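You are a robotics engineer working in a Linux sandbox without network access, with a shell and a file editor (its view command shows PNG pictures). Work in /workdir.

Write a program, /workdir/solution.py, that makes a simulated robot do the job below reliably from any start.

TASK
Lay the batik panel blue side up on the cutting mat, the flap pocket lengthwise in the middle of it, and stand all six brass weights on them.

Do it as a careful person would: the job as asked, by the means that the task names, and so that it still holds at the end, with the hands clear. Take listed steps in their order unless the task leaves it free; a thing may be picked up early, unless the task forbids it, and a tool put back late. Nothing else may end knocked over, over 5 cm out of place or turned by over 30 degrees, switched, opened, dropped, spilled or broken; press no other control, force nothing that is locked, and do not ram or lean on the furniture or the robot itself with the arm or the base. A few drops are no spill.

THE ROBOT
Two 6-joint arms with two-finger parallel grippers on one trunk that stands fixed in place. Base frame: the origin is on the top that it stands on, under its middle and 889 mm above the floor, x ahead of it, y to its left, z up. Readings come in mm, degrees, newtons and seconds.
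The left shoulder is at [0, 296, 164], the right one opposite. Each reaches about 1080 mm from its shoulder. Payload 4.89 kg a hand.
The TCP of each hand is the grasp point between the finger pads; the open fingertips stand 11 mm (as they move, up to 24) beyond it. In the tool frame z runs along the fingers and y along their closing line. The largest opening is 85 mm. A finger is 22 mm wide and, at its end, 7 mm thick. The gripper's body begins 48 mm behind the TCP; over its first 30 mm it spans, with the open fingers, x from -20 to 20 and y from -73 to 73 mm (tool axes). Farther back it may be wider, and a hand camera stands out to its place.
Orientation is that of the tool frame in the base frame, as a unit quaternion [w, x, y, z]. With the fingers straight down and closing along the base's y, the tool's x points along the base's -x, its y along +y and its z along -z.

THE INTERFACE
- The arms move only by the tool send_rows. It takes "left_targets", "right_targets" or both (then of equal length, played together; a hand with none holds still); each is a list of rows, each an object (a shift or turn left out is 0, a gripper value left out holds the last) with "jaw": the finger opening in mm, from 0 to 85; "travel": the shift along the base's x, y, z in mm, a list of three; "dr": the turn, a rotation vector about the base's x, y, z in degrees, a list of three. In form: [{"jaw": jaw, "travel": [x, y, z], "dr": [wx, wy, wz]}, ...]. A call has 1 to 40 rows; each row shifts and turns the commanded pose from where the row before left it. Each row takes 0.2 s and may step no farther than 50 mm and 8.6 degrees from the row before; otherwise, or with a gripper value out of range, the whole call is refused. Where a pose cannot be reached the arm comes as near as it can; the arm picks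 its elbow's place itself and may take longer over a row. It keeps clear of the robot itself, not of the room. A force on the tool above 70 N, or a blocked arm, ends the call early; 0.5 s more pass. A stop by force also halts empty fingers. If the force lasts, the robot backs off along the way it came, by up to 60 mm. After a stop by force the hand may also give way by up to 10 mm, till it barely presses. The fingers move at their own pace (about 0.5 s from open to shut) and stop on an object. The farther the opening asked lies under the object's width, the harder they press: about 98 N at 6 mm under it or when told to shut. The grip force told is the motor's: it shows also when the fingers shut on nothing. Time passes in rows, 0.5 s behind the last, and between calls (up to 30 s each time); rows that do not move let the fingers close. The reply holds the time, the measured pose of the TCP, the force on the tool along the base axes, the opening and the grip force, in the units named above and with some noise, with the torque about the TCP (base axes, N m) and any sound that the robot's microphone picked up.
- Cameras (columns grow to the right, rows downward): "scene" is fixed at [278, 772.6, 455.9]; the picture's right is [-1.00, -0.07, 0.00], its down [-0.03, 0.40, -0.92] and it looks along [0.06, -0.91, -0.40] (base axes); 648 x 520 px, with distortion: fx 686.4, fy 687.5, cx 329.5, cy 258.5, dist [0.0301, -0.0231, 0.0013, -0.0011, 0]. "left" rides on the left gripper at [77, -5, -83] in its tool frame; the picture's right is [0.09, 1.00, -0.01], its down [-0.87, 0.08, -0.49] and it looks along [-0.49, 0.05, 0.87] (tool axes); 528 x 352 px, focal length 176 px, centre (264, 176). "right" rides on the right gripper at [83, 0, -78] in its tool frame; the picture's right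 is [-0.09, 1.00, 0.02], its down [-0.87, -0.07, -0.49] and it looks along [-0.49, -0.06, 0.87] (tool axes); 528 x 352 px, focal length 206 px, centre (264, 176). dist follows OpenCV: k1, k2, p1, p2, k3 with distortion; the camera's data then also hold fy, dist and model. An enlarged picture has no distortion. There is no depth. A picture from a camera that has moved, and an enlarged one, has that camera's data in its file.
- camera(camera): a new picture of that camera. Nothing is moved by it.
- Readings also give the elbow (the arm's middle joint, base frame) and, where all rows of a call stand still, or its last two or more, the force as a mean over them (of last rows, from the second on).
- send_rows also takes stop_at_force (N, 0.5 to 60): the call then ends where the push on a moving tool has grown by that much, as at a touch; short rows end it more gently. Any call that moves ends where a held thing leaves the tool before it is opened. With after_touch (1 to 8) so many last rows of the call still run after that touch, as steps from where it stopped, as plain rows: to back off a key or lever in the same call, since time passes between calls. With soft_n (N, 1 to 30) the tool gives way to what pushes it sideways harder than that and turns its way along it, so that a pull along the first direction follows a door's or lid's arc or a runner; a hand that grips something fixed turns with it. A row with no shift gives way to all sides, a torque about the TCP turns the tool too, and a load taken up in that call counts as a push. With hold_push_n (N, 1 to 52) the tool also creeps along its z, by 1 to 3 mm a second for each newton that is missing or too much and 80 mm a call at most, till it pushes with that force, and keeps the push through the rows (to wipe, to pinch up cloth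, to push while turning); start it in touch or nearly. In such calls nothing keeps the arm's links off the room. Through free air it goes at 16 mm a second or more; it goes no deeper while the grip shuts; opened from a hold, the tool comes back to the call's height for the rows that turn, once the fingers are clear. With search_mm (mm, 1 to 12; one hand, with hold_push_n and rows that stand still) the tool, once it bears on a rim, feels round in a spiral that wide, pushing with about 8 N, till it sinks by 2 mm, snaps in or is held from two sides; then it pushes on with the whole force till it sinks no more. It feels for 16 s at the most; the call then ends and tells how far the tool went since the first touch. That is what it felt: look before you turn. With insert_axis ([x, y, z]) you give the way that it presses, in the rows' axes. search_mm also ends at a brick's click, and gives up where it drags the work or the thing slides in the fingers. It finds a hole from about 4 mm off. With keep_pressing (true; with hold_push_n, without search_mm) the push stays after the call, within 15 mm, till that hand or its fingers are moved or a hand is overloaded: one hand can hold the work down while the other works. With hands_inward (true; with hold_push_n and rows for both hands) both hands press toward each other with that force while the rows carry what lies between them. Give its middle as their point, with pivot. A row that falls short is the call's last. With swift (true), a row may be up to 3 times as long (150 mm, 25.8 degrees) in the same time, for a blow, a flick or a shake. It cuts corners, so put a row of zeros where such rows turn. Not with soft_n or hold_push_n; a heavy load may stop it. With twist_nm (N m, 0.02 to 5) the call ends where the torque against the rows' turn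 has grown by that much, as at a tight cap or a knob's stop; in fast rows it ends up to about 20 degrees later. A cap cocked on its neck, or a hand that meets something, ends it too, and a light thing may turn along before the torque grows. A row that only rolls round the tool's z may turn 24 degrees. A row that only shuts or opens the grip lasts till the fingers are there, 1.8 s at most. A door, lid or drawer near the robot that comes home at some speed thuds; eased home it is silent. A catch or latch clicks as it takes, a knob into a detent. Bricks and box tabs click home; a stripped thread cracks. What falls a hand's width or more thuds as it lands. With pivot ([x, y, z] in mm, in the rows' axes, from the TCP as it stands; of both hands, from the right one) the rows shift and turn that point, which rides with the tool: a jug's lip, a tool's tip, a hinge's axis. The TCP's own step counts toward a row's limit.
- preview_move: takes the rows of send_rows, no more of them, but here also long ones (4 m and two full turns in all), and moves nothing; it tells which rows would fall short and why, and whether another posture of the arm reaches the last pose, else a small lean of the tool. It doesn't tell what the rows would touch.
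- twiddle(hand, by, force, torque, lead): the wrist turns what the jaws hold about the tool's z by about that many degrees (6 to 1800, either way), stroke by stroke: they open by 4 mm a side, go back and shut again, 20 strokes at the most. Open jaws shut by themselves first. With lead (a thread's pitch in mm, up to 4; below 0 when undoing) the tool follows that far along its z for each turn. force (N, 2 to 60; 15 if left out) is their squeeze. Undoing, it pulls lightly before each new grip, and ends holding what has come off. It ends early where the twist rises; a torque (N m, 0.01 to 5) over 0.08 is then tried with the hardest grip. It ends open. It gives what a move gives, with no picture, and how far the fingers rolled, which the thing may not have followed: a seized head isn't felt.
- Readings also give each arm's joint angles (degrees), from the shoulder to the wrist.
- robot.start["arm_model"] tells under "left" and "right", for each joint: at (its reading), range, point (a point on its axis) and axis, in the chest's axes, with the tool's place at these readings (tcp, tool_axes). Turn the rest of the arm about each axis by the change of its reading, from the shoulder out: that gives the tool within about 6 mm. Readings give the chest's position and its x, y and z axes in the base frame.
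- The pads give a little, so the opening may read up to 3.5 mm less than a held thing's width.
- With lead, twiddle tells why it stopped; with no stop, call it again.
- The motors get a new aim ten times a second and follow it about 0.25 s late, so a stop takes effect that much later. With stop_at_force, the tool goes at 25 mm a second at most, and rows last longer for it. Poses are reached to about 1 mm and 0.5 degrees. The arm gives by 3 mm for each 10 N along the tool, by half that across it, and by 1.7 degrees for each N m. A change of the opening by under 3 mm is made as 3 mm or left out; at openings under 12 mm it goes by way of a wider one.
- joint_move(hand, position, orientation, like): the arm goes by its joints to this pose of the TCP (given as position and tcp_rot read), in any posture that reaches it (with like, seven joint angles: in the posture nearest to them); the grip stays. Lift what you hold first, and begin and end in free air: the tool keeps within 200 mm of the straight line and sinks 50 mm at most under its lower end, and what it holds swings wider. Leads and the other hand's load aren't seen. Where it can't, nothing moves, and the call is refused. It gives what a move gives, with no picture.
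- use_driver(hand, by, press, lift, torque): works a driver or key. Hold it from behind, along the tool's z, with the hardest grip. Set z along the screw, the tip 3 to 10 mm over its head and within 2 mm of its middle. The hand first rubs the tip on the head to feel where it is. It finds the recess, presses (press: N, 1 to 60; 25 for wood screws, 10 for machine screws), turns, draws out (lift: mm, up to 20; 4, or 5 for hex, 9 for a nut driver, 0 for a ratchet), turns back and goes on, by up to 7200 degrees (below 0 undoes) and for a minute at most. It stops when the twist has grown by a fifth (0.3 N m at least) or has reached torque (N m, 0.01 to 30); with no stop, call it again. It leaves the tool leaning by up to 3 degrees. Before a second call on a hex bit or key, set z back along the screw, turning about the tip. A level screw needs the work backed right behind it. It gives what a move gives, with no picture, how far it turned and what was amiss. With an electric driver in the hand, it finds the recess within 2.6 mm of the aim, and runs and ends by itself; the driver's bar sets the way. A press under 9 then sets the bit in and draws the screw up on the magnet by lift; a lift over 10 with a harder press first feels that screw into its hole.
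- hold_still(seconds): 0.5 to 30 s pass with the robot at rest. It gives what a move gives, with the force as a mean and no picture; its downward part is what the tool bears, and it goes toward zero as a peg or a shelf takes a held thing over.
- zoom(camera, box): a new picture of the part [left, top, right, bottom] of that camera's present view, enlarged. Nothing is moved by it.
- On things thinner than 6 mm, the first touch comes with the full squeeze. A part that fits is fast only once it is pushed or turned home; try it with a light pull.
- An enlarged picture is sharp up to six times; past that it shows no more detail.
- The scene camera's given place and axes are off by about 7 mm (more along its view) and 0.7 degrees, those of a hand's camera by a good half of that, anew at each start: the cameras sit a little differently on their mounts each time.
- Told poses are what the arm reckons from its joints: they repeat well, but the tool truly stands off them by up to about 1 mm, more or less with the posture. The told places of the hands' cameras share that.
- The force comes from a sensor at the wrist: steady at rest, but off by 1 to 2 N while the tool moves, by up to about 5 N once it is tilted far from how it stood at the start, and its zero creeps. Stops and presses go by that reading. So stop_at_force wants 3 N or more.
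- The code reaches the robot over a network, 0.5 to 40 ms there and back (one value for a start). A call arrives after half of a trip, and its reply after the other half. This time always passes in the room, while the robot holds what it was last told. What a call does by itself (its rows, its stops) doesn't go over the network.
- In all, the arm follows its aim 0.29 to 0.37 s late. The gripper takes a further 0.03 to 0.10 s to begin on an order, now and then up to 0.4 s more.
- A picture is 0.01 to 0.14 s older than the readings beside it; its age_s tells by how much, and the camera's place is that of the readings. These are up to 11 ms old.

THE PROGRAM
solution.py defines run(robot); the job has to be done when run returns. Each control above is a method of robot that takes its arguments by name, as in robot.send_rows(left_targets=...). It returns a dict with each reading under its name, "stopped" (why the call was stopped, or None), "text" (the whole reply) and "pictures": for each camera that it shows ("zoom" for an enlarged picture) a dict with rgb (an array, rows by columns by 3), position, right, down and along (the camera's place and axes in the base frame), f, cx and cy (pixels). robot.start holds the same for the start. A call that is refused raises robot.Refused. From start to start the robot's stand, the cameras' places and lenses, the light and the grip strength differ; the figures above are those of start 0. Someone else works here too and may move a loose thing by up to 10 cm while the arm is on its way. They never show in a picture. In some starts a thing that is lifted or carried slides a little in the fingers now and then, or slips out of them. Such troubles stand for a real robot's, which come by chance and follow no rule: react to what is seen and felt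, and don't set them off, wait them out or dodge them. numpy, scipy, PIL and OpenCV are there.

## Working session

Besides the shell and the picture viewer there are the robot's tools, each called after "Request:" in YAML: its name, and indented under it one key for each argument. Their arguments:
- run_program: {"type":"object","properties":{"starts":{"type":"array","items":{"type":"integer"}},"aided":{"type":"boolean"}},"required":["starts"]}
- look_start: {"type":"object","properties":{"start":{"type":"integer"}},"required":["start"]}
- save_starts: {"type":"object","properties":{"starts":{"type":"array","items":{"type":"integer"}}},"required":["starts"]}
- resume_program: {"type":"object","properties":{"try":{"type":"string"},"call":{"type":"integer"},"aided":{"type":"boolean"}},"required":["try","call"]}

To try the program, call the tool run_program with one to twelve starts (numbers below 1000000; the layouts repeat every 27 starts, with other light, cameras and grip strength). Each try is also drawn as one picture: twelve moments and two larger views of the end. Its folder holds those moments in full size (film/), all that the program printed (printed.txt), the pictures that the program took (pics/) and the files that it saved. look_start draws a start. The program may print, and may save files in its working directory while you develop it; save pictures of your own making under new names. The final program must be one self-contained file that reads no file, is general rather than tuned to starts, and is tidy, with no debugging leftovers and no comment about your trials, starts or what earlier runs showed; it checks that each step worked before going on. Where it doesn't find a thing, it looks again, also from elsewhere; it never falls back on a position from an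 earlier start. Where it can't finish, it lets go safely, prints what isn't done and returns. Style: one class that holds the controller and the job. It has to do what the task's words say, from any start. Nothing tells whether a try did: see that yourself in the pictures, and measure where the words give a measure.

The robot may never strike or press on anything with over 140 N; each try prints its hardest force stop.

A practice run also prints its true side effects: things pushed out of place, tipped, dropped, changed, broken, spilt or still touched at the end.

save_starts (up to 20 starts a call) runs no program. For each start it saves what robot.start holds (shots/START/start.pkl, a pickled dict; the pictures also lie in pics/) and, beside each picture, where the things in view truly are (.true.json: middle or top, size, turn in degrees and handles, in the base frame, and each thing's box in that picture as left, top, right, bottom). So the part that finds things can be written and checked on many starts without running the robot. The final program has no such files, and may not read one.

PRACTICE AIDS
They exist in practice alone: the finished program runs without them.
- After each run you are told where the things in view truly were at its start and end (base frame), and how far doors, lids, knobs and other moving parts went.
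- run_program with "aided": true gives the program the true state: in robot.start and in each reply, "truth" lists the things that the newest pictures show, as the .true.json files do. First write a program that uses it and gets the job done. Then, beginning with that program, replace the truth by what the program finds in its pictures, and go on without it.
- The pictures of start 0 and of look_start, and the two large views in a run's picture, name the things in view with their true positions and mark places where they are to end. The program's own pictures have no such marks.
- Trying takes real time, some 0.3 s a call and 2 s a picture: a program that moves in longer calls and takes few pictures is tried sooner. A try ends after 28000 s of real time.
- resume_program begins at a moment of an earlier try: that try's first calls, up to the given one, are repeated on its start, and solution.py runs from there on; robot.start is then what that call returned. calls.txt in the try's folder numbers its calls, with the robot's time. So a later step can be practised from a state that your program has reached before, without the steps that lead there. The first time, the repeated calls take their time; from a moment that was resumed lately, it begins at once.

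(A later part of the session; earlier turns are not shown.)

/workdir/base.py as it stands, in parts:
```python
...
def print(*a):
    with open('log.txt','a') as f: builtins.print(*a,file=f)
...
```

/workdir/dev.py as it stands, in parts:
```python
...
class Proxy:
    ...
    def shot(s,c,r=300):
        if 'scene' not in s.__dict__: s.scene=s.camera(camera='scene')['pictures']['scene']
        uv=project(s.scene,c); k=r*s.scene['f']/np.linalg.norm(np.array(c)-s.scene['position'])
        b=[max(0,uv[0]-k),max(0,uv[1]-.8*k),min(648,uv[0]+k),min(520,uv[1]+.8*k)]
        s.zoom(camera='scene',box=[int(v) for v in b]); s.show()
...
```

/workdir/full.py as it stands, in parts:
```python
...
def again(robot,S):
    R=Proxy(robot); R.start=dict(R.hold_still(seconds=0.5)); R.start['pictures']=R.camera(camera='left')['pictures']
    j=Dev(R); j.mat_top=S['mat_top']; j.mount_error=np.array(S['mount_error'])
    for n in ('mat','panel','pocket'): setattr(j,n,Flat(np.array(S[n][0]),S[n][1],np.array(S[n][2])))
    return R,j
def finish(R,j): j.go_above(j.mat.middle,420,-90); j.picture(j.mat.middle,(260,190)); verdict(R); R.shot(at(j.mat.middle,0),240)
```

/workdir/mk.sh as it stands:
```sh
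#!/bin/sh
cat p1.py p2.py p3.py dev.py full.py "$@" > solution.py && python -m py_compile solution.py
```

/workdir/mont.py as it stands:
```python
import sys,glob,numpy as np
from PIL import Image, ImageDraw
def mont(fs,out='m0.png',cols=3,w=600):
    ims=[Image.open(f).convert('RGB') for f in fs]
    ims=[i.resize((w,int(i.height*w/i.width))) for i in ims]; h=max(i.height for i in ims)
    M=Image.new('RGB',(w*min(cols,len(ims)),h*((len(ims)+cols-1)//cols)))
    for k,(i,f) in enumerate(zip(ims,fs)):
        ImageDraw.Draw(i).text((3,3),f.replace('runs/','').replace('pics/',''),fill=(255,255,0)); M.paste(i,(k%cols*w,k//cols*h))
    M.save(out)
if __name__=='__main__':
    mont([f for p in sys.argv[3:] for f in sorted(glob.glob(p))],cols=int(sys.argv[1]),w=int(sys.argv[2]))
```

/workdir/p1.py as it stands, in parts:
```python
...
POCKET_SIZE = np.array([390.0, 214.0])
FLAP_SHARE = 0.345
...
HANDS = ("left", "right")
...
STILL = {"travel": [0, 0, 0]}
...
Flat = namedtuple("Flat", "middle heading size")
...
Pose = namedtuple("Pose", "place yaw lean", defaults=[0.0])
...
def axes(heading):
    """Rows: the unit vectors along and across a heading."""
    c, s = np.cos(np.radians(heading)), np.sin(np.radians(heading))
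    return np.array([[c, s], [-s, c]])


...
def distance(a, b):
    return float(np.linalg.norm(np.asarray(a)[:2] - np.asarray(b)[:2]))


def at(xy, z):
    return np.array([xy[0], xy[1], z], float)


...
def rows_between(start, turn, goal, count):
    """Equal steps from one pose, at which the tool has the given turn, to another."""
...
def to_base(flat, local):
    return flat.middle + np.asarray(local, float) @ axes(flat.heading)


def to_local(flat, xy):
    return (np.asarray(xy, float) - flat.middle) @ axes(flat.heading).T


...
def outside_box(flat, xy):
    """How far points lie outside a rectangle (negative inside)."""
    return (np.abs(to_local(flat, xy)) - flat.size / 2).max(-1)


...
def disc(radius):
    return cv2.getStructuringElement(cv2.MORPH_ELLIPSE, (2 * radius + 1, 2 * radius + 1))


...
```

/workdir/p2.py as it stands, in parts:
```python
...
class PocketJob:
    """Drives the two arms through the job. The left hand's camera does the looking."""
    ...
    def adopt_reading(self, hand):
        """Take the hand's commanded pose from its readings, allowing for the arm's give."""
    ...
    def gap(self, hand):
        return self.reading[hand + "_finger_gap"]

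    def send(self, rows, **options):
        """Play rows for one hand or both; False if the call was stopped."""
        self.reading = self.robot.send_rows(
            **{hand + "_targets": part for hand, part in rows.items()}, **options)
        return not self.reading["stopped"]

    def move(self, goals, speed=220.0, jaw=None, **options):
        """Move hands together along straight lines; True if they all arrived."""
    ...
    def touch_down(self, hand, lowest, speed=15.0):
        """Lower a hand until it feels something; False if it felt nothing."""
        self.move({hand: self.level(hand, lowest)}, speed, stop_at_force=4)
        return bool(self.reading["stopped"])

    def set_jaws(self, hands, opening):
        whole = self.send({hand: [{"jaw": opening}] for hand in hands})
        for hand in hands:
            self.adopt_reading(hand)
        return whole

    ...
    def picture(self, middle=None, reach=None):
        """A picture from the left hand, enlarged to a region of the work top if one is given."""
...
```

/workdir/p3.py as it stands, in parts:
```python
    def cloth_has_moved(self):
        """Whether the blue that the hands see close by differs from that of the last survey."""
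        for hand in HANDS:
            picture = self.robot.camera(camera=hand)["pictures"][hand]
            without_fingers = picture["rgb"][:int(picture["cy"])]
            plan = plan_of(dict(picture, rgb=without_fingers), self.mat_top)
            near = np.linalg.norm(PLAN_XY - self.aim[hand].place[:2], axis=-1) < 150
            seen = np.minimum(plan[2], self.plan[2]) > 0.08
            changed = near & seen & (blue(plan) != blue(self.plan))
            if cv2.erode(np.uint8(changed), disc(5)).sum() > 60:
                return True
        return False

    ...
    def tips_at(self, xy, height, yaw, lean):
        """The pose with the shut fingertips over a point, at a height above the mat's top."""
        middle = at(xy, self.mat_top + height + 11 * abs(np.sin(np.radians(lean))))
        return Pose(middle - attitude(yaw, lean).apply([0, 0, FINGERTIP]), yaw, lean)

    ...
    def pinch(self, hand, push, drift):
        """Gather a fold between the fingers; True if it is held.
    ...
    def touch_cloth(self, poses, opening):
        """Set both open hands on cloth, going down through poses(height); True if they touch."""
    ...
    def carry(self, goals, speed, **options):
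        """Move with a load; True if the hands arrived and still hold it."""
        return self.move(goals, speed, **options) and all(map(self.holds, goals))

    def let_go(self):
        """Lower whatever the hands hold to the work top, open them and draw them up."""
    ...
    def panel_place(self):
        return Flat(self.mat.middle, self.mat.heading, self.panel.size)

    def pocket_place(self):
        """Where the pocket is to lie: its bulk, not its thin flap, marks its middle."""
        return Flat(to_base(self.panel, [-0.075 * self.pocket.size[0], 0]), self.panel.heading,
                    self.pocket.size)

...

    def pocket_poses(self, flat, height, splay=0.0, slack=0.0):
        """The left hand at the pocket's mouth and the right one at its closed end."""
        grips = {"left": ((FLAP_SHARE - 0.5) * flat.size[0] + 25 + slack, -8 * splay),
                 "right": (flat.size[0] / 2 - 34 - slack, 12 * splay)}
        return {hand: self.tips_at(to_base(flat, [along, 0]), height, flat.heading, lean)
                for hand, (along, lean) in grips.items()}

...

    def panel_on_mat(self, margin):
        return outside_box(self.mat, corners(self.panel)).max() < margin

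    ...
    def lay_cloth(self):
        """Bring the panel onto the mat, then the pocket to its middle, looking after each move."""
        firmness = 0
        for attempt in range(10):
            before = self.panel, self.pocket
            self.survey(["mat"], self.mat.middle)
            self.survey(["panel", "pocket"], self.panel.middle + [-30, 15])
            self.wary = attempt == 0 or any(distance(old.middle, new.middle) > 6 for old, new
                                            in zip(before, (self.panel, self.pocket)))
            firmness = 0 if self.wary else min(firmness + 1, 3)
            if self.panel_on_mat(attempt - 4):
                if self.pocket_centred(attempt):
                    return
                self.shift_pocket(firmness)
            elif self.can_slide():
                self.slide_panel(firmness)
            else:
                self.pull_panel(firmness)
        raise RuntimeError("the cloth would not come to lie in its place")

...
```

View /workdir/m0.png

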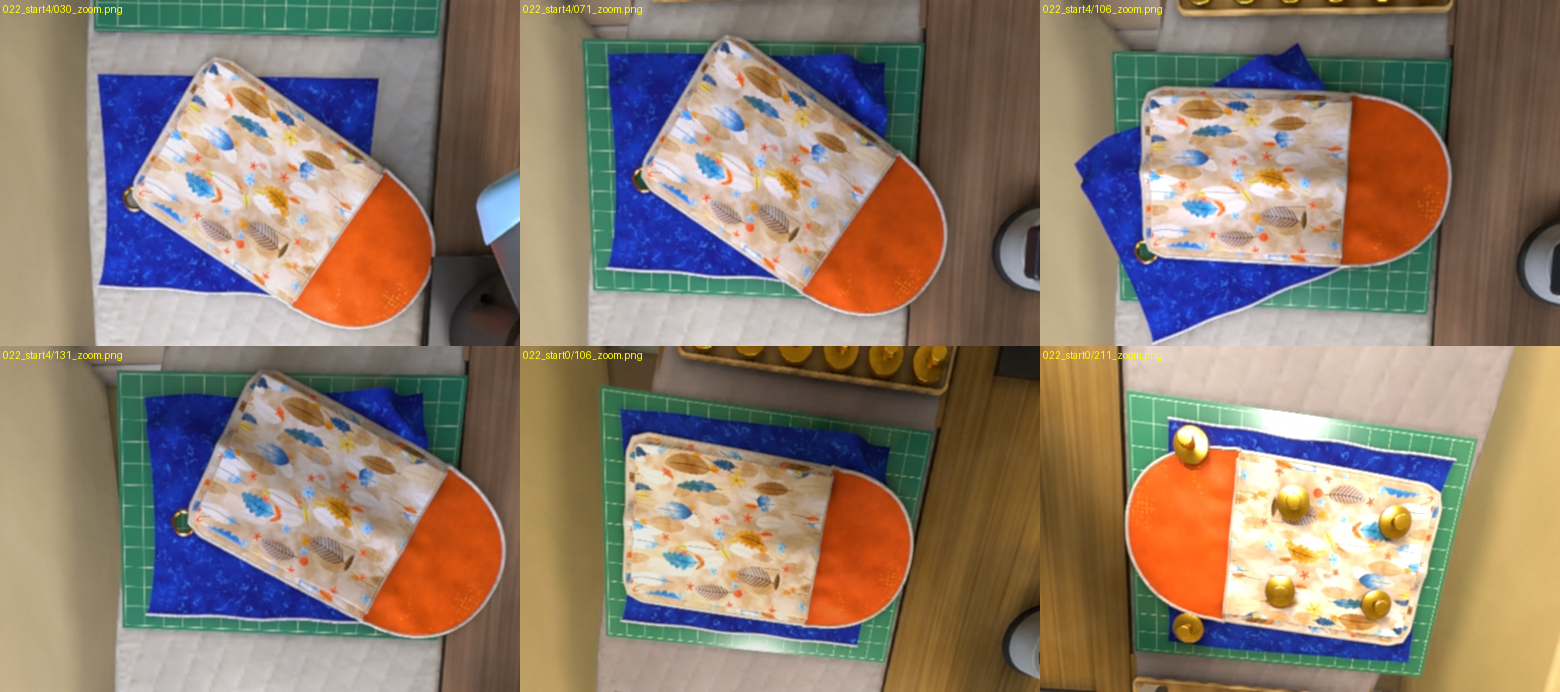

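```bash
cd /workdir && grep STATE runs/022_start5/log.txt | head -3 && cat > x1.py <<'EOF'
S4={'mat_top': -6.2, 'mount_error': [3.45, 3.37, -10.63, -0.12, 0.01, 0.02], 'mat': [[363.5, -100.0], -3.1, [412.7, 308.6]], 'panel': [[368.0, -107.5], -3.4, [337.9, 265.9]], 'pocket': [[292.0, -73.9], -36.0, [393.9, 219.9]]}
def tops(R,j,tag,h='right'):
    print(tag,'z',round(j.reading[h+'_position'][2]-j.mat_top,1),'Fz',j.reading[h+'_ft_force'][2],'gap',j.gap(h),j.reading[h+'_finger_force'],*[(n,R.T[n]['top_z']-round(j.mat_top),R.T[n]['lies_open'],np.int32(R.T[n]['centre'][:2]).tolist()) for n in ('panel','pocket')])
def run(robot):
    R,j=again(robot,S4); P=j.pocket; h='right'
    pose=lambda z: {h:j.tips_at(to_base(P,[P.size[0]/2-34,0]),z,P.heading,0)}
    j.move({'left':Pose(at(to_base(P,[P.size[0]/2-34,330]),130),P.heading-90,-50)})
    j.move(pose(200),jaw=62); j.move(pose(30)); j.move(pose(18),60); j.touch_down(h,j.mat_top+5); tops(R,j,'touch')
    c=to_base(P,[P.size[0]/2-34,0]); j.picture(c,(90,90))
    for jaw in (62,48,34,20,10):
        j.send({h:[STILL,{'jaw':(j.gap(h)+jaw)/2},{'jaw':jaw},STILL]},hold_push_n=10); j.adopt_reading(h); tops(R,j,jaw)
    j.picture(c,(90,90))
    ease = j.reading[h + "_position"][2] + 2.5 - j.aim[h].place[2]
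    j.send({h: [{"travel": [0, 0, float(ease)]}, STILL, STILL]}); tops(R,j,'eased')
    j.set_jaws([h],0); tops(R,j,'shut'); j.picture(c,(90,90))
    for z in (25,50):
        j.move(pose(z),60); tops(R,j,z); j.picture(c,(90,90))
EOF
./mk.sh x1.py
```

```text
STATE 25 {'mat_top': -0.3999999999999986, 'mount_error': [-4.6, 2.1, -1.16, 0.12, -0.1, -0.12], 'mat': [[424.8, -100.6], -3.1, [411.4, 309.0]], 'panel': [[486.6, 237.3], -4.6, [336.6, 263.4]], 'pocket': [[411.8, 271.1], -36.5, [391.3, 215.9]]}
STATE 56 {'mat_top': -0.3999999999999986, 'mount_error': [-4.6, 2.1, -1.16, 0.12, -0.1, -0.12], 'mat': [[424.3, -100.5], -3.0, [411.7, 308.0]], 'panel': [[431.2, -104.8], -2.3, [331.2, 265.5]], 'pocket': [[351.9, -72.1], -34.7, [393.4, 218.0]]}
STATE 73 {'mat_top': -0.3999999999999986, 'mount_error': [-4.6, 2.1, -1.16, 0.12, -0.1, -0.12], 'mat': [[424.4, -100.6], -3.0, [411.8, 308.1]], 'panel': [[431.1, -104.8], -2.3, [331.2, 265.7]], 'pocket': [[351.9, -72.2], -34.7, [393.3, 218.1]]}
```

Request:
resume_program:
  try: "runs/022_start4"
  call: 56
  aided: true

```text
start 4: the program ran to its end; ended at 126 s after 21 calls; force stops 0; side effects: pocket is still touched; picture: runs/023_start4/film.png
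truly, at the start (base frame, mm): batik panel middle [412.0, 235.0, -8.0], its own corners [[256.0, 380.0, -9.0], [232.0, 109.0, -8.0], [575.0, 95.0, -8.0], [595.0, 357.0, -8.0]], 100% lying open; flap pocket middle [363.0, 244.0, -5.0], its own corners [[265.0, 416.0, -8.0], [168.0, 274.0, -8.0], [422.0, 83.0, -6.0], [534.0, 247.0, -5.0]], 100% lying open; brass pattern weight middle [180.0, -321.0, 9.0], turned 163.0 degrees; brass pattern weight middle [233.0, -322.0, 9.0], turned -91.0 degrees; brass pattern weight middle [286.0, -323.0, 9.0], turned -91.0 degrees; brass pattern weight middle [339.0, -325.0, 9.0], turned -91.0 degrees; brass pattern weight middle [392.0, -326.0, 9.0], turned -91.0 degrees; brass pattern weight middle [445.0, -327.0, 9.0], turned -91.0 degrees; green cutting mat middle [362.0, -98.0, -8.0], turned -93.0 degrees; small spray bottle middle [314.0, -520.0, 103.0], turned -71.0 degrees; wooden weight tray middle [313.0, -324.0, -5.0], turned -91.0 degrees
truly, at the end (base frame, mm): batik panel middle [371.0, -109.0, -4.0], its own corners [[221.0, 41.0, -5.0], [199.0, -224.0, -5.0], [528.0, -254.0, -3.0], [559.0, 3.0, -4.0]], 100% lying open; flap pocket middle [327.0, -99.0, 16.0], its own corners [[240.0, 72.0, -5.0], [139.0, -67.0, -6.0], [408.0, -228.0, 2.0], [476.0, -136.0, 0.0]], 96% lying open; brass pattern weight middle [180.0, -321.0, 9.0], turned 163.0 degrees; brass pattern weight middle [233.0, -322.0, 9.0], turned -91.0 degrees; brass pattern weight middle [286.0, -323.0, 9.0], turned -91.0 degrees; brass pattern weight middle [339.0, -325.0, 9.0], turned -91.0 degrees; brass pattern weight middle [392.0, -326.0, 9.0], turned -91.0 degrees; brass pattern weight middle [445.0, -327.0, 9.0], turned -91.0 degrees;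 green cutting mat middle [362.0, -98.0, -8.0], turned -93.0 degrees; wooden weight tray middle [313.0, -324.0, -5.0], turned -91.0 degrees; small spray bottle middle [314.0, -520.0, 103.0], turned -71.0 degrees; garden painting middle [1001.0, 197.0, -100.0], turned -104.0 degrees
touch z 25.6 Fz 2.5 gap 60.8 0.5 ('panel', 15.0, 1.0, [367, -103]) ('pocket', 11.0, 1.0, [319, -93])
62 z 25.0 Fz 8.3 gap 61.2 2.4 ('panel', 15.0, 1.0, [367, -103]) ('pocket', 11.0, 1.0, [319, -93])
48 z 26.9 Fz 10.5 gap 48.4 4.3 ('panel', 15.0, 1.0, [369, -104]) ('pocket', 21.0, 1.0, [321, -94])
34 z 28.9 Fz 10.9 gap 34.4 4.4 ('panel', 21.0, 1.0, [370, -106]) ('pocket', 30.0, 1.0, [323, -95])
20 z 30.4 Fz 10.6 gap 19.6 5.4 ('panel', 25.0, 0.99, [371, -107]) ('pocket', 36.0, 1.0, [324, -96])
10 z 31.5 Fz 11.1 gap 10.8 8.6 ('panel', 25.0, 0.99, [371, -109]) ('pocket', 40.0, 1.0, [326, -97])
eased z 33.3 Fz 1.9 gap 10.0 4.5 ('panel', 17.0, 1.0, [370, -109]) ('pocket', 41.0, 1.0, [325, -97])
shut z 33.7 Fz 1.6 gap 7.2 64.3 ('panel', 17.0, 1.0, [370, -109]) ('pocket', 42.0, 1.0, [325, -97])
25 z 48.9 Fz -0.1 gap 7.2 63.6 ('panel', 17.0, 1.0, [370, -110]) ('pocket', 53.0, 1.0, [326, -98])
50 z 73.3 Fz -0.3 gap 7.2 63.9 ('panel', 17.0, 1.0, [371, -109]) ('pocket', 76.0, 0.96, [327, -99])
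```

```bash
cd /workdir && ls runs/023_start4/pics | tail -12; python mont.py 3 500 $(ls runs/023_start4/pics/*zoom.png | tail -5)
```

```text
074_left.json
074_left.png
082_zoom.json
082_zoom.png
089_zoom.json
089_zoom.png
092_zoom.json
092_zoom.png
094_zoom.json
094_zoom.png
097_zoom.json
097_zoom.png
```

View /workdir/m0.png

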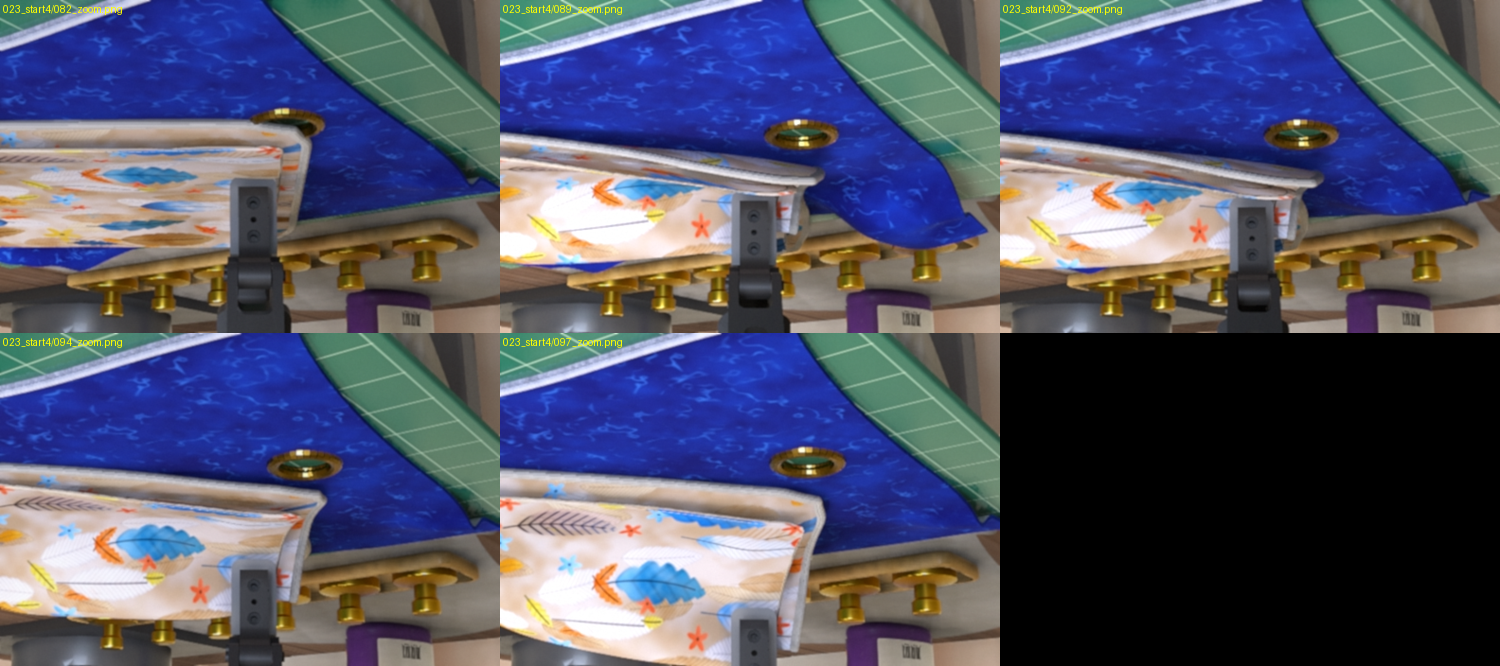

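```bash
cd /workdir && cat > x0.py <<'EOF'
S4={'mat_top': -6.2, 'mount_error': [3.45, 3.37, -10.63, -0.12, 0.01, 0.02], 'mat': [[363.5, -100.0], -3.1, [412.7, 308.6]], 'panel': [[368.0, -107.5], -3.4, [337.9, 265.9]], 'pocket': [[292.0, -73.9], -36.0, [393.9, 219.9]]}
S5={'mat_top': -0.4, 'mount_error': [-4.6, 2.1, -1.16, 0.12, -0.1, -0.12], 'mat': [[424.3, -100.5], -3.0, [411.7, 308.0]], 'panel': [[431.2, -104.8], -2.3, [331.2, 265.5]], 'pocket': [[351.9, -72.1], -34.7, [393.4, 218.0]]}
def tops(R,j,tag,h='right'):
    print(tag,'z',round(j.reading[h+'_position'][2]-j.mat_top,1),'F',j.reading[h+'_ft_force'],'T',np.round(j.reading[h+'_torque'],2).tolist(),'gap',j.gap(h),j.reading[h+'_finger_force'],*[(R.T[n]['top_z']-round(j.mat_top),R.T[n]['lies_open'],np.int32(R.T[n]['centre'][:2]).tolist()) for n in ('panel','pocket')])
EOF
cat > x1.py <<'EOF'
def run(robot):
    R,j=again(robot,S4); P=j.pocket; h='right'; u=axes(P.heading)[0]
    pose=lambda z,d=0: {h:j.tips_at(to_base(P,[P.size[0]/2-28-d,0]),z,P.heading+90,0)}
    j.move({'left':Pose(at(to_base(P,[P.size[0]/2-34,330]),100),P.heading-90,-55)})
    j.move(pose(200),jaw=66); j.move(pose(30)); j.move(pose(18),60); j.touch_down(h,j.mat_top+5); tops(R,j,'touch')
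    c=to_base(P,[P.size[0]/2-34,-40]); shot=lambda: j.picture(c,(100,100)); shot()
    for jaw in (66,52,38,24,10):
        d=at(-u*(j.gap(h)-jaw)/4,0).tolist()
        j.send({h:[STILL,{'jaw':(j.gap(h)+jaw)/2,'travel':d},{'jaw':jaw,'travel':d},STILL]},hold_push_n=6); j.adopt_reading(h); tops(R,j,jaw)
        if jaw in (52,38,10): shot()
    ease = j.reading[h + "_position"][2] + 2.5 - j.aim[h].place[2]
    j.send({h: [{"travel": [0, 0, float(ease)]}, STILL, STILL]}); tops(R,j,'eased')
    j.set_jaws([h],0); tops(R,j,'shut'); shot()
    j.move(pose(60,28),60); tops(R,j,60); shot()
EOF
./mk.sh x0.py x1.py
```

```text
(no output)
```

Request:
resume_program:
  try: "runs/022_start4"
  call: 56
  aided: true

```text
start 4: the program ran to its end; ended at 125 s after 21 calls; force stops 0; side effects: pocket is still touched; picture: runs/024_start4/film.png
truly, at the start (base frame, mm): batik panel middle [412.0, 235.0, -8.0], its own corners [[256.0, 380.0, -9.0], [232.0, 109.0, -8.0], [575.0, 95.0, -8.0], [595.0, 357.0, -8.0]], 100% lying open; flap pocket middle [363.0, 244.0, -5.0], its own corners [[265.0, 416.0, -8.0], [168.0, 274.0, -8.0], [422.0, 83.0, -6.0], [534.0, 247.0, -5.0]], 100% lying open; brass pattern weight middle [180.0, -321.0, 9.0], turned 163.0 degrees; brass pattern weight middle [233.0, -322.0, 9.0], turned -91.0 degrees; brass pattern weight middle [286.0, -323.0, 9.0], turned -91.0 degrees; brass pattern weight middle [339.0, -325.0, 9.0], turned -91.0 degrees; brass pattern weight middle [392.0, -326.0, 9.0], turned -91.0 degrees; brass pattern weight middle [445.0, -327.0, 9.0], turned -91.0 degrees; green cutting mat middle [362.0, -98.0, -8.0], turned -93.0 degrees; small spray bottle middle [314.0, -520.0, 103.0], turned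 -71.0 degrees; wooden weight tray middle [313.0, -324.0, -5.0], turned -91.0 degrees
truly, at the end (base frame, mm): batik panel middle [371.0, -105.0, -4.0], its own corners [[218.0, 42.0, -4.0], [199.0, -223.0, -4.0], [531.0, -246.0, -3.0], [557.0, 12.0, -4.0]], 100% lying open; flap pocket middle [328.0, -99.0, 19.0], its own corners [[239.0, 70.0, -4.0], [140.0, -70.0, -7.0], [378.0, -247.0, 62.0], [485.0, -100.0, 61.0]], 100% lying open; brass pattern weight middle [180.0, -321.0, 9.0], turned 163.0 degrees; brass pattern weight middle [233.0, -322.0, 9.0], turned -91.0 degrees; brass pattern weight middle [286.0, -323.0, 9.0], turned -91.0 degrees; brass pattern weight middle [339.0, -325.0, 9.0], turned -91.0 degrees; brass pattern weight middle [392.0, -326.0, 9.0], turned -91.0 degrees; brass pattern weight middle [445.0, -327.0, 9.0], turned -91.0 degrees; green cutting mat middle [364.0, -99.0, -8.0], turned -93.0 degrees; wooden weight tray middle [313.0, -324.0, -5.0], turned -91.0 degrees; small spray bottle middle [314.0, -520.0, 103.0], turned -71.0 degrees; garden painting middle [1001.0, 197.0, -100.0], turned -104.0 degrees
touch z 22.1 F [-1.0, -0.8, 1.9] T [0.09, -0.01, 0.02] gap 66.8 0.9 (15.0, 1.0, [367, -103]) (12.0, 1.0, [319, -93])
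66 z 21.7 F [-1.0, -1.5, 5.3] T [0.17, 0.17, 0.04] gap 66.8 1.2 (15.0, 1.0, [367, -103]) (12.0, 1.0, [319, -93])
52 z 24.4 F [0.4, 0.2, 6.9] T [0.19, 0.1, -0.04] gap 50.4 2.4 (16.0, 1.0, [371, -105]) (19.0, 1.0, [322, -95])
38 z 26.4 F [1.9, -0.2, 5.5] T [0.16, 0.03, -0.04] gap 37.6 1.3 (16.0, 1.0, [372, -106]) (32.0, 1.0, [323, -96])
24 z 27.1 F [-0.4, -0.7, 9.0] T [0.11, 0.04, 0.01] gap 24.0 1.6 (16.0, 1.0, [371, -106]) (41.0, 1.0, [322, -96])
10 z 28.6 F [1.6, -1.3, 5.8] T [0.1, -0.04, 0.0] gap 9.2 0.3 (16.0, 1.0, [371, -105]) (43.0, 1.0, [321, -94])
eased z 30.4 F [0.3, -0.5, 0.3] T [0.02, 0.01, -0.01] gap 8.8 1.1 (16.0, 1.0, [369, -104]) (45.0, 1.0, [319, -92])
shut z 30.5 F [-0.4, 0.0, 0.3] T [0.06, 0.05, -0.02] gap 4.0 45.9 (16.0, 1.0, [370, -104]) (46.0, 1.0, [320, -93])
60 z 84.1 F [-0.5, 0.1, -0.6] T [0.02, -0.02, -0.02] gap 4.0 45.5 (16.0, 1.0, [371, -105]) (99.0, 1.0, [328, -99])
```

```bash
cd /workdir && python mont.py 3 500 $(ls runs/024_start4/pics/*zoom.png | tail -6) && python -c "
from PIL import Image
Image.open('m0.png').rotate(180).save('m0.png')"
```

```text
(no output)
```

View /workdir/m0.png

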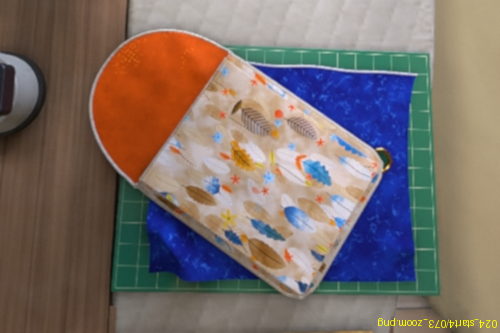

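```bash
cd /workdir && ls runs/024_start4/pics | tail -14; python mont.py 3 500 $(ls runs/024_start4/pics/*.png | tail -6) && python -c "
from PIL import Image
Image.open('m0.png').rotate(180).save('m0.png')"
```

```text
075_left.json
075_left.png
083_left.json
083_left.png
086_left.json
086_left.png
088_left.json
088_left.png
092_left.json
092_left.png
095_left.json
095_left.png
097_left.json
097_left.png
```

View /workdir/m0.png

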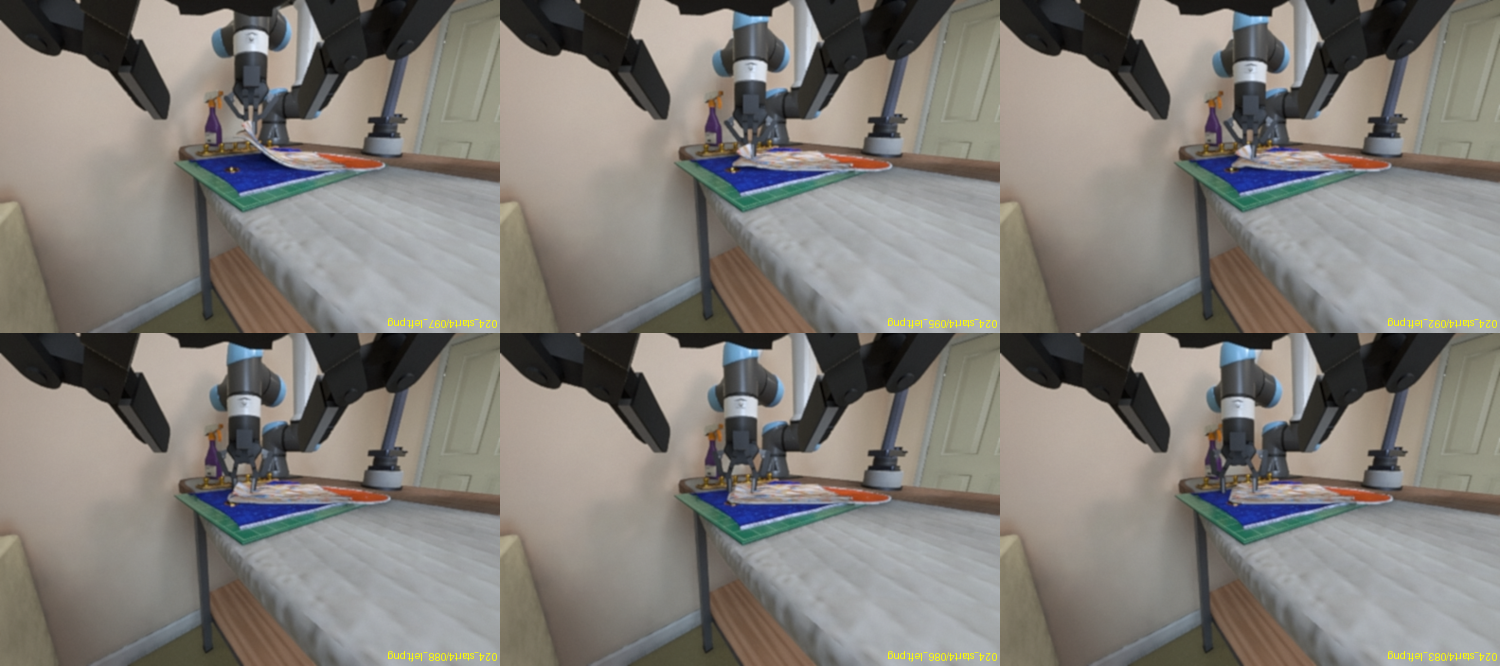

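```bash
cd /workdir && cat lay.txt | head -30; cat > x1.py <<'EOF'
def run(robot):
    R=Proxy(robot); j=PocketJob(R)
    def poses(flat,height,ll,rl,inset,yaw=90):
        mouth, end = (FLAP_SHARE - 0.5) * flat.size[0], flat.size[0] / 2
        return {"left": j.tips_at(to_base(flat, [mouth + 25, 0]), height, flat.heading, ll),
                "right": j.tips_at(to_base(flat, [end - inset, 0]), height, flat.heading + yaw, rl)}
    j.move({'left':Pose([270,0,200],-30)}); j.move({'right':Pose([480,-220,200],55)})
    def ok(P):
        t=robot.preview_move(**{h+'_targets':rows_between(j.aim[h],j.turn[h],P[h],6) for h in HANDS})['text']
        return 'every row is in reach' in t,t
    shown=0
    for ll,rl in ((0,0),(-8,0),(-14,0),(0,-12),(-8,-12),(-8,12),(-12,-18)):
        out=''
        for x in (335,430):
            for y in (-180,-90,10):
                for hd in (-42,-25,-10,0,10):
                    a,t=ok(poses(Flat(np.array([x,y]),hd,POCKET_SIZE),40,ll,rl,60)); out+='.' if a else 'X'
                    if not a and shown<2: shown+=1; print(t[:400])
                out+=' '
        print(ll,rl,out)
EOF
./mk.sh x0.py x1.py
```

```text
[(0, [297.0, 106.0], [640.0, 90.0], [429.0, -107.0], -1.0), (1, [262.0, 172.0], [606.0, 176.0], [406.0, -33.0], 0.0), (2, [295.0, 165.0], [638.0, 154.0], [430.0, -41.0], -3.0), (3, [251.0, 109.0], [594.0, 96.0], [377.0, -104.0], -1.0), (4, [232.0, 109.0], [575.0, 95.0], [362.0, -98.0], -3.0), (5, [306.0, 118.0], [649.0, 92.0], [425.0, -100.0], -3.0), (6, [257.0, 207.0], [600.0, 207.0], [398.0, 11.0], 2.0), (7, [251.0, 62.0], [592.0, 24.0], [370.0, -158.0], -4.0), (8, [264.0, 123.0], [607.0, 97.0], [383.0, -84.0], -3.0), (9, [290.0, 131.0], [627.0, 65.0], [388.0, -84.0], -10.0), (10, [299.0, 54.0], [636.0, -11.0], [391.0, -177.0],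 -10.0), (11, [294.0, 86.0], [635.0, 128.0], [453.0, -105.0], 8.0), (12, [300.0, 100.0], [640.0, 49.0], [416.0, -110.0], -5.0), (13, [296.0, 108.0], [636.0, 61.0], [401.0, -117.0], -6.0)]
```

Request:
run_program:
  starts: [0]
  aided: true

```text
start 0: the program ran to its end; ended at 7 s after 212 calls; force stops 0; side effects: none; picture: runs/025_start0/film.png
truly, at the start (base frame, mm): batik panel middle [478.0, 231.0, -8.0], its own corners [[323.0, 376.0, -8.0], [297.0, 106.0, -8.0], [640.0, 90.0, -8.0], [661.0, 352.0, -8.0]], 100% lying open; flap pocket middle [429.0, 240.0, -4.0], its own corners [[332.0, 412.0, -8.0], [234.0, 271.0, -8.0], [487.0, 79.0, -6.0], [600.0, 242.0, -4.0]], 100% lying open; brass pattern weight middle [244.0, -324.0, 9.0], turned -25.0 degrees; brass pattern weight middle [297.0, -326.0, 9.0], turned -91.0 degrees; brass pattern weight middle [350.0, -327.0, 9.0], turned -91.0 degrees; brass pattern weight middle [403.0, -328.0, 9.0], turned -91.0 degrees; brass pattern weight middle [456.0, -330.0, 9.0], turned -91.0 degrees; brass pattern weight middle [509.0, -331.0, 9.0], turned -91.0 degrees; green cutting mat middle [429.0, -107.0, -7.0], turned -91.0 degrees; small spray bottle middle [339.0, -518.0, 103.0], turned -131.0 degrees; wooden weight tray middle [376.0, -328.0, -4.0], turned -91.0 degrees
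truly, at the end (base frame, mm): batik panel middle [478.0, 231.0, -8.0], its own corners [[323.0, 376.0, -8.0], [297.0, 106.0, -8.0], [640.0, 90.0, -8.0], [661.0, 352.0, -8.0]], 100% lying open; flap pocket middle [429.0, 240.0, -4.0], its own corners [[332.0, 412.0, -8.0], [234.0, 271.0, -8.0], [487.0, 79.0, -6.0], [600.0, 242.0, -4.0]], 100% lying open; brass pattern weight middle [244.0, -324.0, 9.0], turned -25.0 degrees; brass pattern weight middle [297.0, -326.0, 9.0], turned -91.0 degrees; brass pattern weight middle [350.0, -327.0, 9.0], turned -91.0 degrees; brass pattern weight middle [403.0, -328.0, 9.0], turned -91.0 degrees; brass pattern weight middle [456.0, -330.0, 9.0], turned -91.0 degrees; brass pattern weight middle [509.0, -331.0, 9.0], turned -91.0 degrees; green cutting mat middle [429.0, -107.0, -7.0], turned -91.0 degrees; wooden weight tray middle [376.0, -328.0, -4.0], turned -91.0 degrees; small spray bottle middle [339.0, -518.0, 103.0], turned -131.0 degrees
left hand would fall short: row 6 (row 6: the arm would meet the other arm; short by 17.0 mm and 2.0 degrees; another posture of the arm reaches the last pose)
right hand would fall short: row 6 (row 6: the arm would meet the other arm; short by 4.0 mm and 1.0 degrees; another posture of the arm reaches the last pose)
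left hand would fall short: row 6 (row 6: the arm would meet the other arm; short by 37.0 mm and 5.0 degrees; another posture of the arm reaches the last pose)
right hand would fall short: row 6 (row 6: the arm would meet the other arm; short by 19.0 mm and 5.0 degrees; another posture of the arm reaches the last pose)
0 0 ..XXX ....X ....X ..XXX ...XX ....X 
-8 0 ..... ..... ..... ..... ..... ..... 
-14 0 ..... ..... ..... ..... ..... ..... 
0 -12 ....X ..... ..... ....X ..... ..... 
-8 -12 ..... ..... ..... ..... ..... ..... 
-8 12 ..... ..... ..... ..... ..... ..... 
-12 -18 ..... ..... ..... ..... ..... .....
```

```bash
cd /workdir && python - <<'EOF'
s=open('p3.py').read()
a=s.index('    def pocket_poses('); b=s.index('    def panel_on_mat(')
new='''    def pocket_poses(self, flat, height, inset=57.0):
        """The left jaws across the pocket at its mouth, the right ones along it at its closed end.

        The left wrist leans back as the hands come in line with the arms.
        """
        mouth, end = (FLAP_SHARE - 0.5) * flat.size[0], flat.size[0] / 2
        lean = np.interp(flat.heading, (-26, -12), (0, -10))
        return {"left": self.tips_at(to_base(flat, [mouth + 25, 0]), height, flat.heading, lean),
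                "right": self.tips_at(to_base(flat, [end - inset, 0]), height, flat.heading + 90, 0)}

    def can_slide(self):
        spots = [pose.place[:2] for pose in self.pocket_poses(self.pocket, 0).values()]
        return all(outside_box(flat, spots).max() < -20 for flat in (self.mat, self.panel))

    def slide_panel(self, firmness):
        """Bear on the pocket and slide it and the panel under it over the smooth mat."""
        pocket, target = self.pocket, self.panel_place()
        slid = Flat(to_base(target, to_local(self.panel, pocket.middle)),
                    pocket.heading + target.heading - self.panel.heading, pocket.size)
        if self.touch_cloth(lambda height: self.pocket_poses(pocket, height), 45):
            self.move({hand: pose._replace(place=at(pose.place, self.aim[hand].place[2]))
                       for hand, pose in self.pocket_poses(slid, 0).items()},
                      40, hold_push_n=6 + 2 * firmness)
        self.let_go()

    def shift_pocket(self, firmness):
        """Lift the pocket by its mouth and its closed end and lay it along the panel's middle.

        At the closed end one finger pins the pocket while the other, clear of the panel, comes in
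        from beyond the edge and turns it up. At the mouth only the loose upper layer is gathered.
        """
        pocket, target = self.pocket, self.pocket_place()
        inward = -axes(pocket.heading)[0]
        if (self.touch_cloth(lambda height: self.pocket_poses(pocket, height, 27 + 2 * firmness), 66)
                and self.pinch("right", 6 + firmness, 28 * inward)
                and self.pinch("left", 10 + firmness, (0, 0))
                and self.carry(self.pocket_poses(pocket, 90, 62), 60)
                and self.carry(self.pocket_poses(target, 90, 62), 80)):
            self.carry(self.pocket_poses(target, 30), 50)
        self.let_go()

'''
s=s[:a]+new+s[b:]
s=s.replace('''            self.wary = attempt == 0 or any(distance(old.middle, new.middle) > 6 for old, new
                                            in zip(before, (self.panel, self.pocket)))
            firmness = 0 if self.wary else min(firmness + 1, 3)
''','''            changed = attempt == 0 or any(distance(old.middle, new.middle) > 6 for old, new
                                          in zip(before, (self.panel, self.pocket)))
            firmness = 0 if changed or self.wary else min(firmness + 1, 3)
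            self.wary = changed
''').replace("cv2.erode(np.uint8(changed), disc(5))","cv2.erode(np.uint8(changed), disc(7))")
open('p3.py','w').write(s)
EOF
cat > x1.py <<'EOF'
def run(robot):
    R,j=again(robot,S4); j.lay_cloth(); finish(R,j)
EOF
./mk.sh x0.py x1.py
```

```text
(no output)
```

Request:
resume_program:
  try: "runs/022_start4"
  call: 56
  aided: true

```text
start 4: the program ran to its end; ended at 160 s after 42 calls; force stops 0; side effects: none; picture: runs/026_start4/film.png
truly, at the start (base frame, mm): batik panel middle [412.0, 235.0, -8.0], its own corners [[256.0, 380.0, -9.0], [232.0, 109.0, -8.0], [575.0, 95.0, -8.0], [595.0, 357.0, -8.0]], 100% lying open; flap pocket middle [363.0, 244.0, -5.0], its own corners [[265.0, 416.0, -8.0], [168.0, 274.0, -8.0], [422.0, 83.0, -6.0], [534.0, 247.0, -5.0]], 100% lying open; brass pattern weight middle [180.0, -321.0, 9.0], turned 163.0 degrees; brass pattern weight middle [233.0, -322.0, 9.0], turned -91.0 degrees; brass pattern weight middle [286.0, -323.0, 9.0], turned -91.0 degrees; brass pattern weight middle [339.0, -325.0, 9.0], turned -91.0 degrees; brass pattern weight middle [392.0, -326.0, 9.0], turned -91.0 degrees; brass pattern weight middle [445.0, -327.0, 9.0], turned -91.0 degrees; green cutting mat middle [362.0, -98.0, -8.0], turned -93.0 degrees; small spray bottle middle [314.0, -520.0, 103.0], turned -71.0 degrees; wooden weight tray middle [313.0, -324.0, -5.0], turned -91.0 degrees
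truly, at the end (base frame, mm): batik panel middle [369.0, -105.0, -4.0], its own corners [[213.0, 40.0, -4.0], [197.0, -227.0, -4.0], [531.0, -243.0, -2.0], [551.0, 16.0, -4.0]], 100% lying open; flap pocket middle [370.0, -106.0, 0.0], its own corners [[198.0, -9.0, -2.0], [187.0, -179.0, 7.0], [501.0, -215.0, 2.0], [515.0, -17.0, -2.0]], 100% lying open; brass pattern weight middle [180.0, -321.0, 9.0], turned 163.0 degrees; brass pattern weight middle [233.0, -322.0, 9.0], turned -91.0 degrees; brass pattern weight middle [286.0, -323.0, 9.0], turned -91.0 degrees; brass pattern weight middle [339.0, -325.0, 9.0], turned -91.0 degrees; brass pattern weight middle [392.0, -326.0, 9.0], turned -91.0 degrees; brass pattern weight middle [445.0, -327.0, 9.0], turned -91.0 degrees; green cutting mat middle [366.0, -100.0, -8.0], turned -93.0 degrees; wooden weight tray middle [313.0, -324.0, -5.0], turned -91.0 degrees; small spray bottle middle [314.0, -520.0, 103.0], turned -71.0 degrees
```

```bash
cd /workdir && grep -v STATE runs/026_start4/log.txt | cut -c1-220 | sed -n '7,50p'; python mont.py 3 520 $(ls runs/026_start4/pics/*zoom.png | tail -3)
```

```text
    true pocket [319 -93  -1] -35.4 [[223, 80, -5], [124, -60, -8], [375, -255, -2], [490, -93, -1]] 7.0 1.0
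@ see 8 panel [ 4.8 -7.5] -0.4 [338.8 266.1] pocket [-77.4  29. ] -32.5 [393.4 219.7]
@ shift_pocket 0
#9 t107.8 (3) l [262.0, 0.4, 137.5] F[-0.9, -0.1, 1.0] g66.4/0 
#10 t110.2 (2) r [428.7, -173.1, 217.7] F[-0.6, -0.4, 0.3] g66.8/0 
#11 t111.3 (1) l [262.3, -52.4, 137.6] F[-1.4, 0.5, -0.2] g66.4/0 r [429.0, -173.4, 137.6] F[-0.6, -0.5, 0.3] g66.8/0 
#12 t112.8 (1) l [261.9, -52.4, 48.1] F[-0.8, 0.1, 0.1] g66.4/0 r [428.3, -173.2, 47.3] F[-0.4, -0.6, 0.0] g66.8/0 
@ moved? False
#15 t113.9 (1) l [262.0, -52.4, 35.9] F[-0.3, -0.4, -0.2] g66.4/0 r [428.7, -173.1, 36.1] F[-0.1, -0.7, 0.1] g66.8/0 
#16 t116.3 (9) l [262.2, -52.5, 16.4] F[-1.6, -0.5, 2.9] g66.4/1 stop=4 row 10 (left hand): touch
#17 t118.8 (15) r [429.1, -172.9, 15.8] F[-0.8, -0.5, 1.9] g66.8/0 stop=4 row 10 (right hand): touch
#18 t121.5 (23) r [407.0, -157.1, 22.2] F[3.0, -2.9, 5.7] g9.2/1 hold=6 
#19 t123.2 (18) r [406.0, -156.5, 24.2] F[0.8, -1.1, 1.1] g4.0/45 
@ pinch 19 right True 4.0 44.8 (16.0, 1.0) (46.0, 1.0)
#20 t126.2 (34) l [263.5, -54.0, 22.8] F[0.5, -1.3, 9.6] g10.4/3 hold=10 
#21 t128.4 (23) l [262.5, -52.4, 24.3] F[0.3, -1.6, 1.7] g4.0/75 
@ pinch 21 left True 4.0 75.2 (19.0, 0.99) (46.0, 0.88)
#22 t130.6 (19) l [262.7, -52.3, 107.2] F[-1.1, -0.1, -0.5] g4.0/75 r [400.9, -153.7, 107.9] F[-0.1, -0.4, -0.5] g4.0/46 
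#23 t132.6 (18) l [297.7, -102.7, 108.5] F[-0.4, 0.1, 0.2] g4.0/75 r [472.8, -114.3, 108.0] F[-1.3, 0.0, -0.6] g4.0/45 
#24 t134.7 (20) l [298.3, -102.3, 49.0] F[2.0, 0.6, 1.3] g4.0/74 r [476.7, -114.3, 48.2] F[-2.8, 0.0, 0.7] g4.0/46 
#25 t136.6 (20) l [298.7, -102.8, 31.2] F[0.8, 0.3, 3.7] g4.0/75 r [476.7, -114.4, 29.6] F[-2.0, -0.3, 1.0] g4.0/45 stop=6 row 5 (left hand): touch
#26 t137.7 (9) l [297.9, -102.7, 30.3] F[-0.8, -0.2, 0.5] g50.4/0 r [477.5, -114.6, 29.7] F[-0.1, -0.3, -0.2] g50.0/0 
#27 t139.1 (7) l [297.8, -102.5, 78.0] F[-1.2, -0.5, 0.6] g50.4/0 r [477.2, -114.8, 77.7] F[-0.7, -0.3, -0.2] g50.0/0 
#28 t140.4 (1) l [297.2, -102.0, 200.2] F[-1.0, -0.6, 1.2] g50.4/0 r [477.0, -114.5, 199.5] F[-0.3, -0.3, -0.3] g50.0/0 
#29 t141.7 (1) l [297.3, -0.1, 200.4] F[-0.7, -0.3, 1.1] g50.4/0 
#30 t143.3 (1) r [477.2, -114.7, 399.4] F[-0.3, -0.1, -0.3] g50.0/0 
#31 t146.5 (2) r [389.7, -470.6, 450.0] F[-0.6, -0.4, -0.1] g50.0/0 
#32 t149.8 (2) l [337.7, 18.4, 369.2] F[-1.5, -0.2, 0.3] g85.2/0 
#35 t152.2 (1) l [312.3, 25.8, 369.0] F[-1.1, -1.1, 0.2] g85.2/0 
    seen mat [ 367.5 -102.2] -3.0 [410.7 308.5] true centre local [-1.6  2.2]
    seen panel [ 373.1 -108.7] -3.6 [337.2 266.9] true centre local [-4.3  3.5]
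    seen pocket [ 335.  -106.1] -4.0 [396.  219.3] true centre local [34.9  2.5]
    true panel [ 369 -105   -4] -3.4 [[213, 40, -4], [197, -227, -4], [531, -243, -2], [551, 16, -4]] 8.0 1.0
    true pocket [ 370 -106    0] -4.0 [[198, -9, -2], [187, -179, 7], [501, -215, 2], [515, -17, -2]] 14.0 1.0
@ see 37 panel [ 5.9 -6.2] -0.6 [337.2 266.9] pocket [-38.2   0.2] -0.4 [396.  219.3]
#38 t159.0 (4) l [388.8, -214.9, 319.0] F[0.4, -0.2, 0.5] g85.2/0 
@ VERDICT overhang -19.0 pocket [ 1.1 -0.9] -0.6 open 1.0 1.0 tops 14.0 20.0 W [(-175, -226, 1, 0), (-122, -224, 1, 0), (-69, -222, 1, 0), (-16, -221, 1, 0), (36, -219, 1, 0), (89, -217, 1, 0)]
    true panel [ 369 -105   -4] -3.4 [[213, 40, -4], [197, -227, -4], [531, -243, -2], [551, 16, -4]] 8.0 1.0
    true pocket [ 370 -106    0] -4.0 [[198, -9, -2], [187, -179, 7], [501, -215, 2], [515, -17, -2]] 14.0 1.0
```

View /workdir/m0.png

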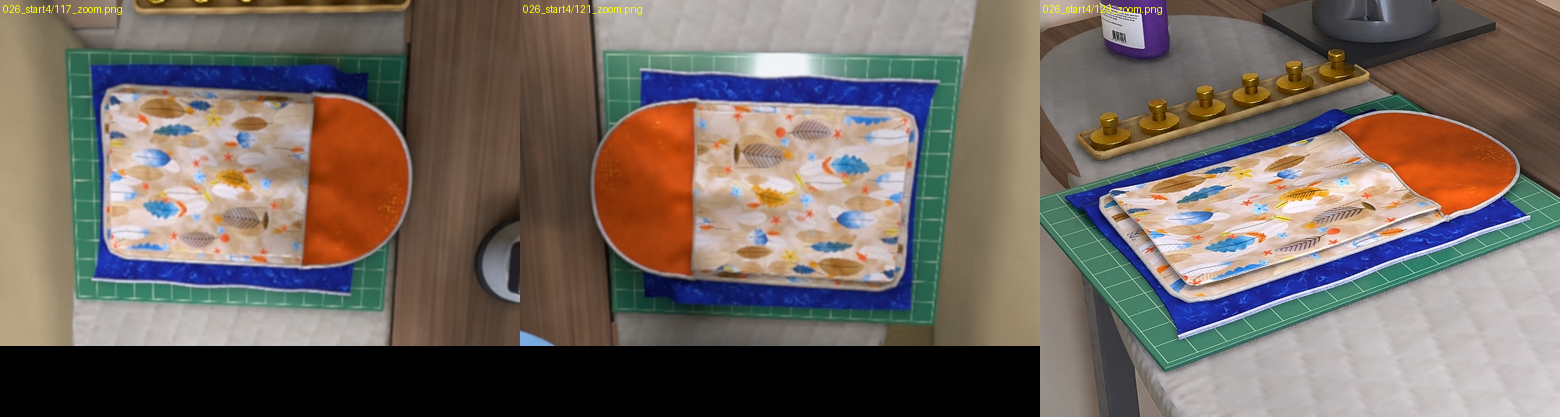

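```bash
cd /workdir && ./mk.sh
```

```text
(no output)
```

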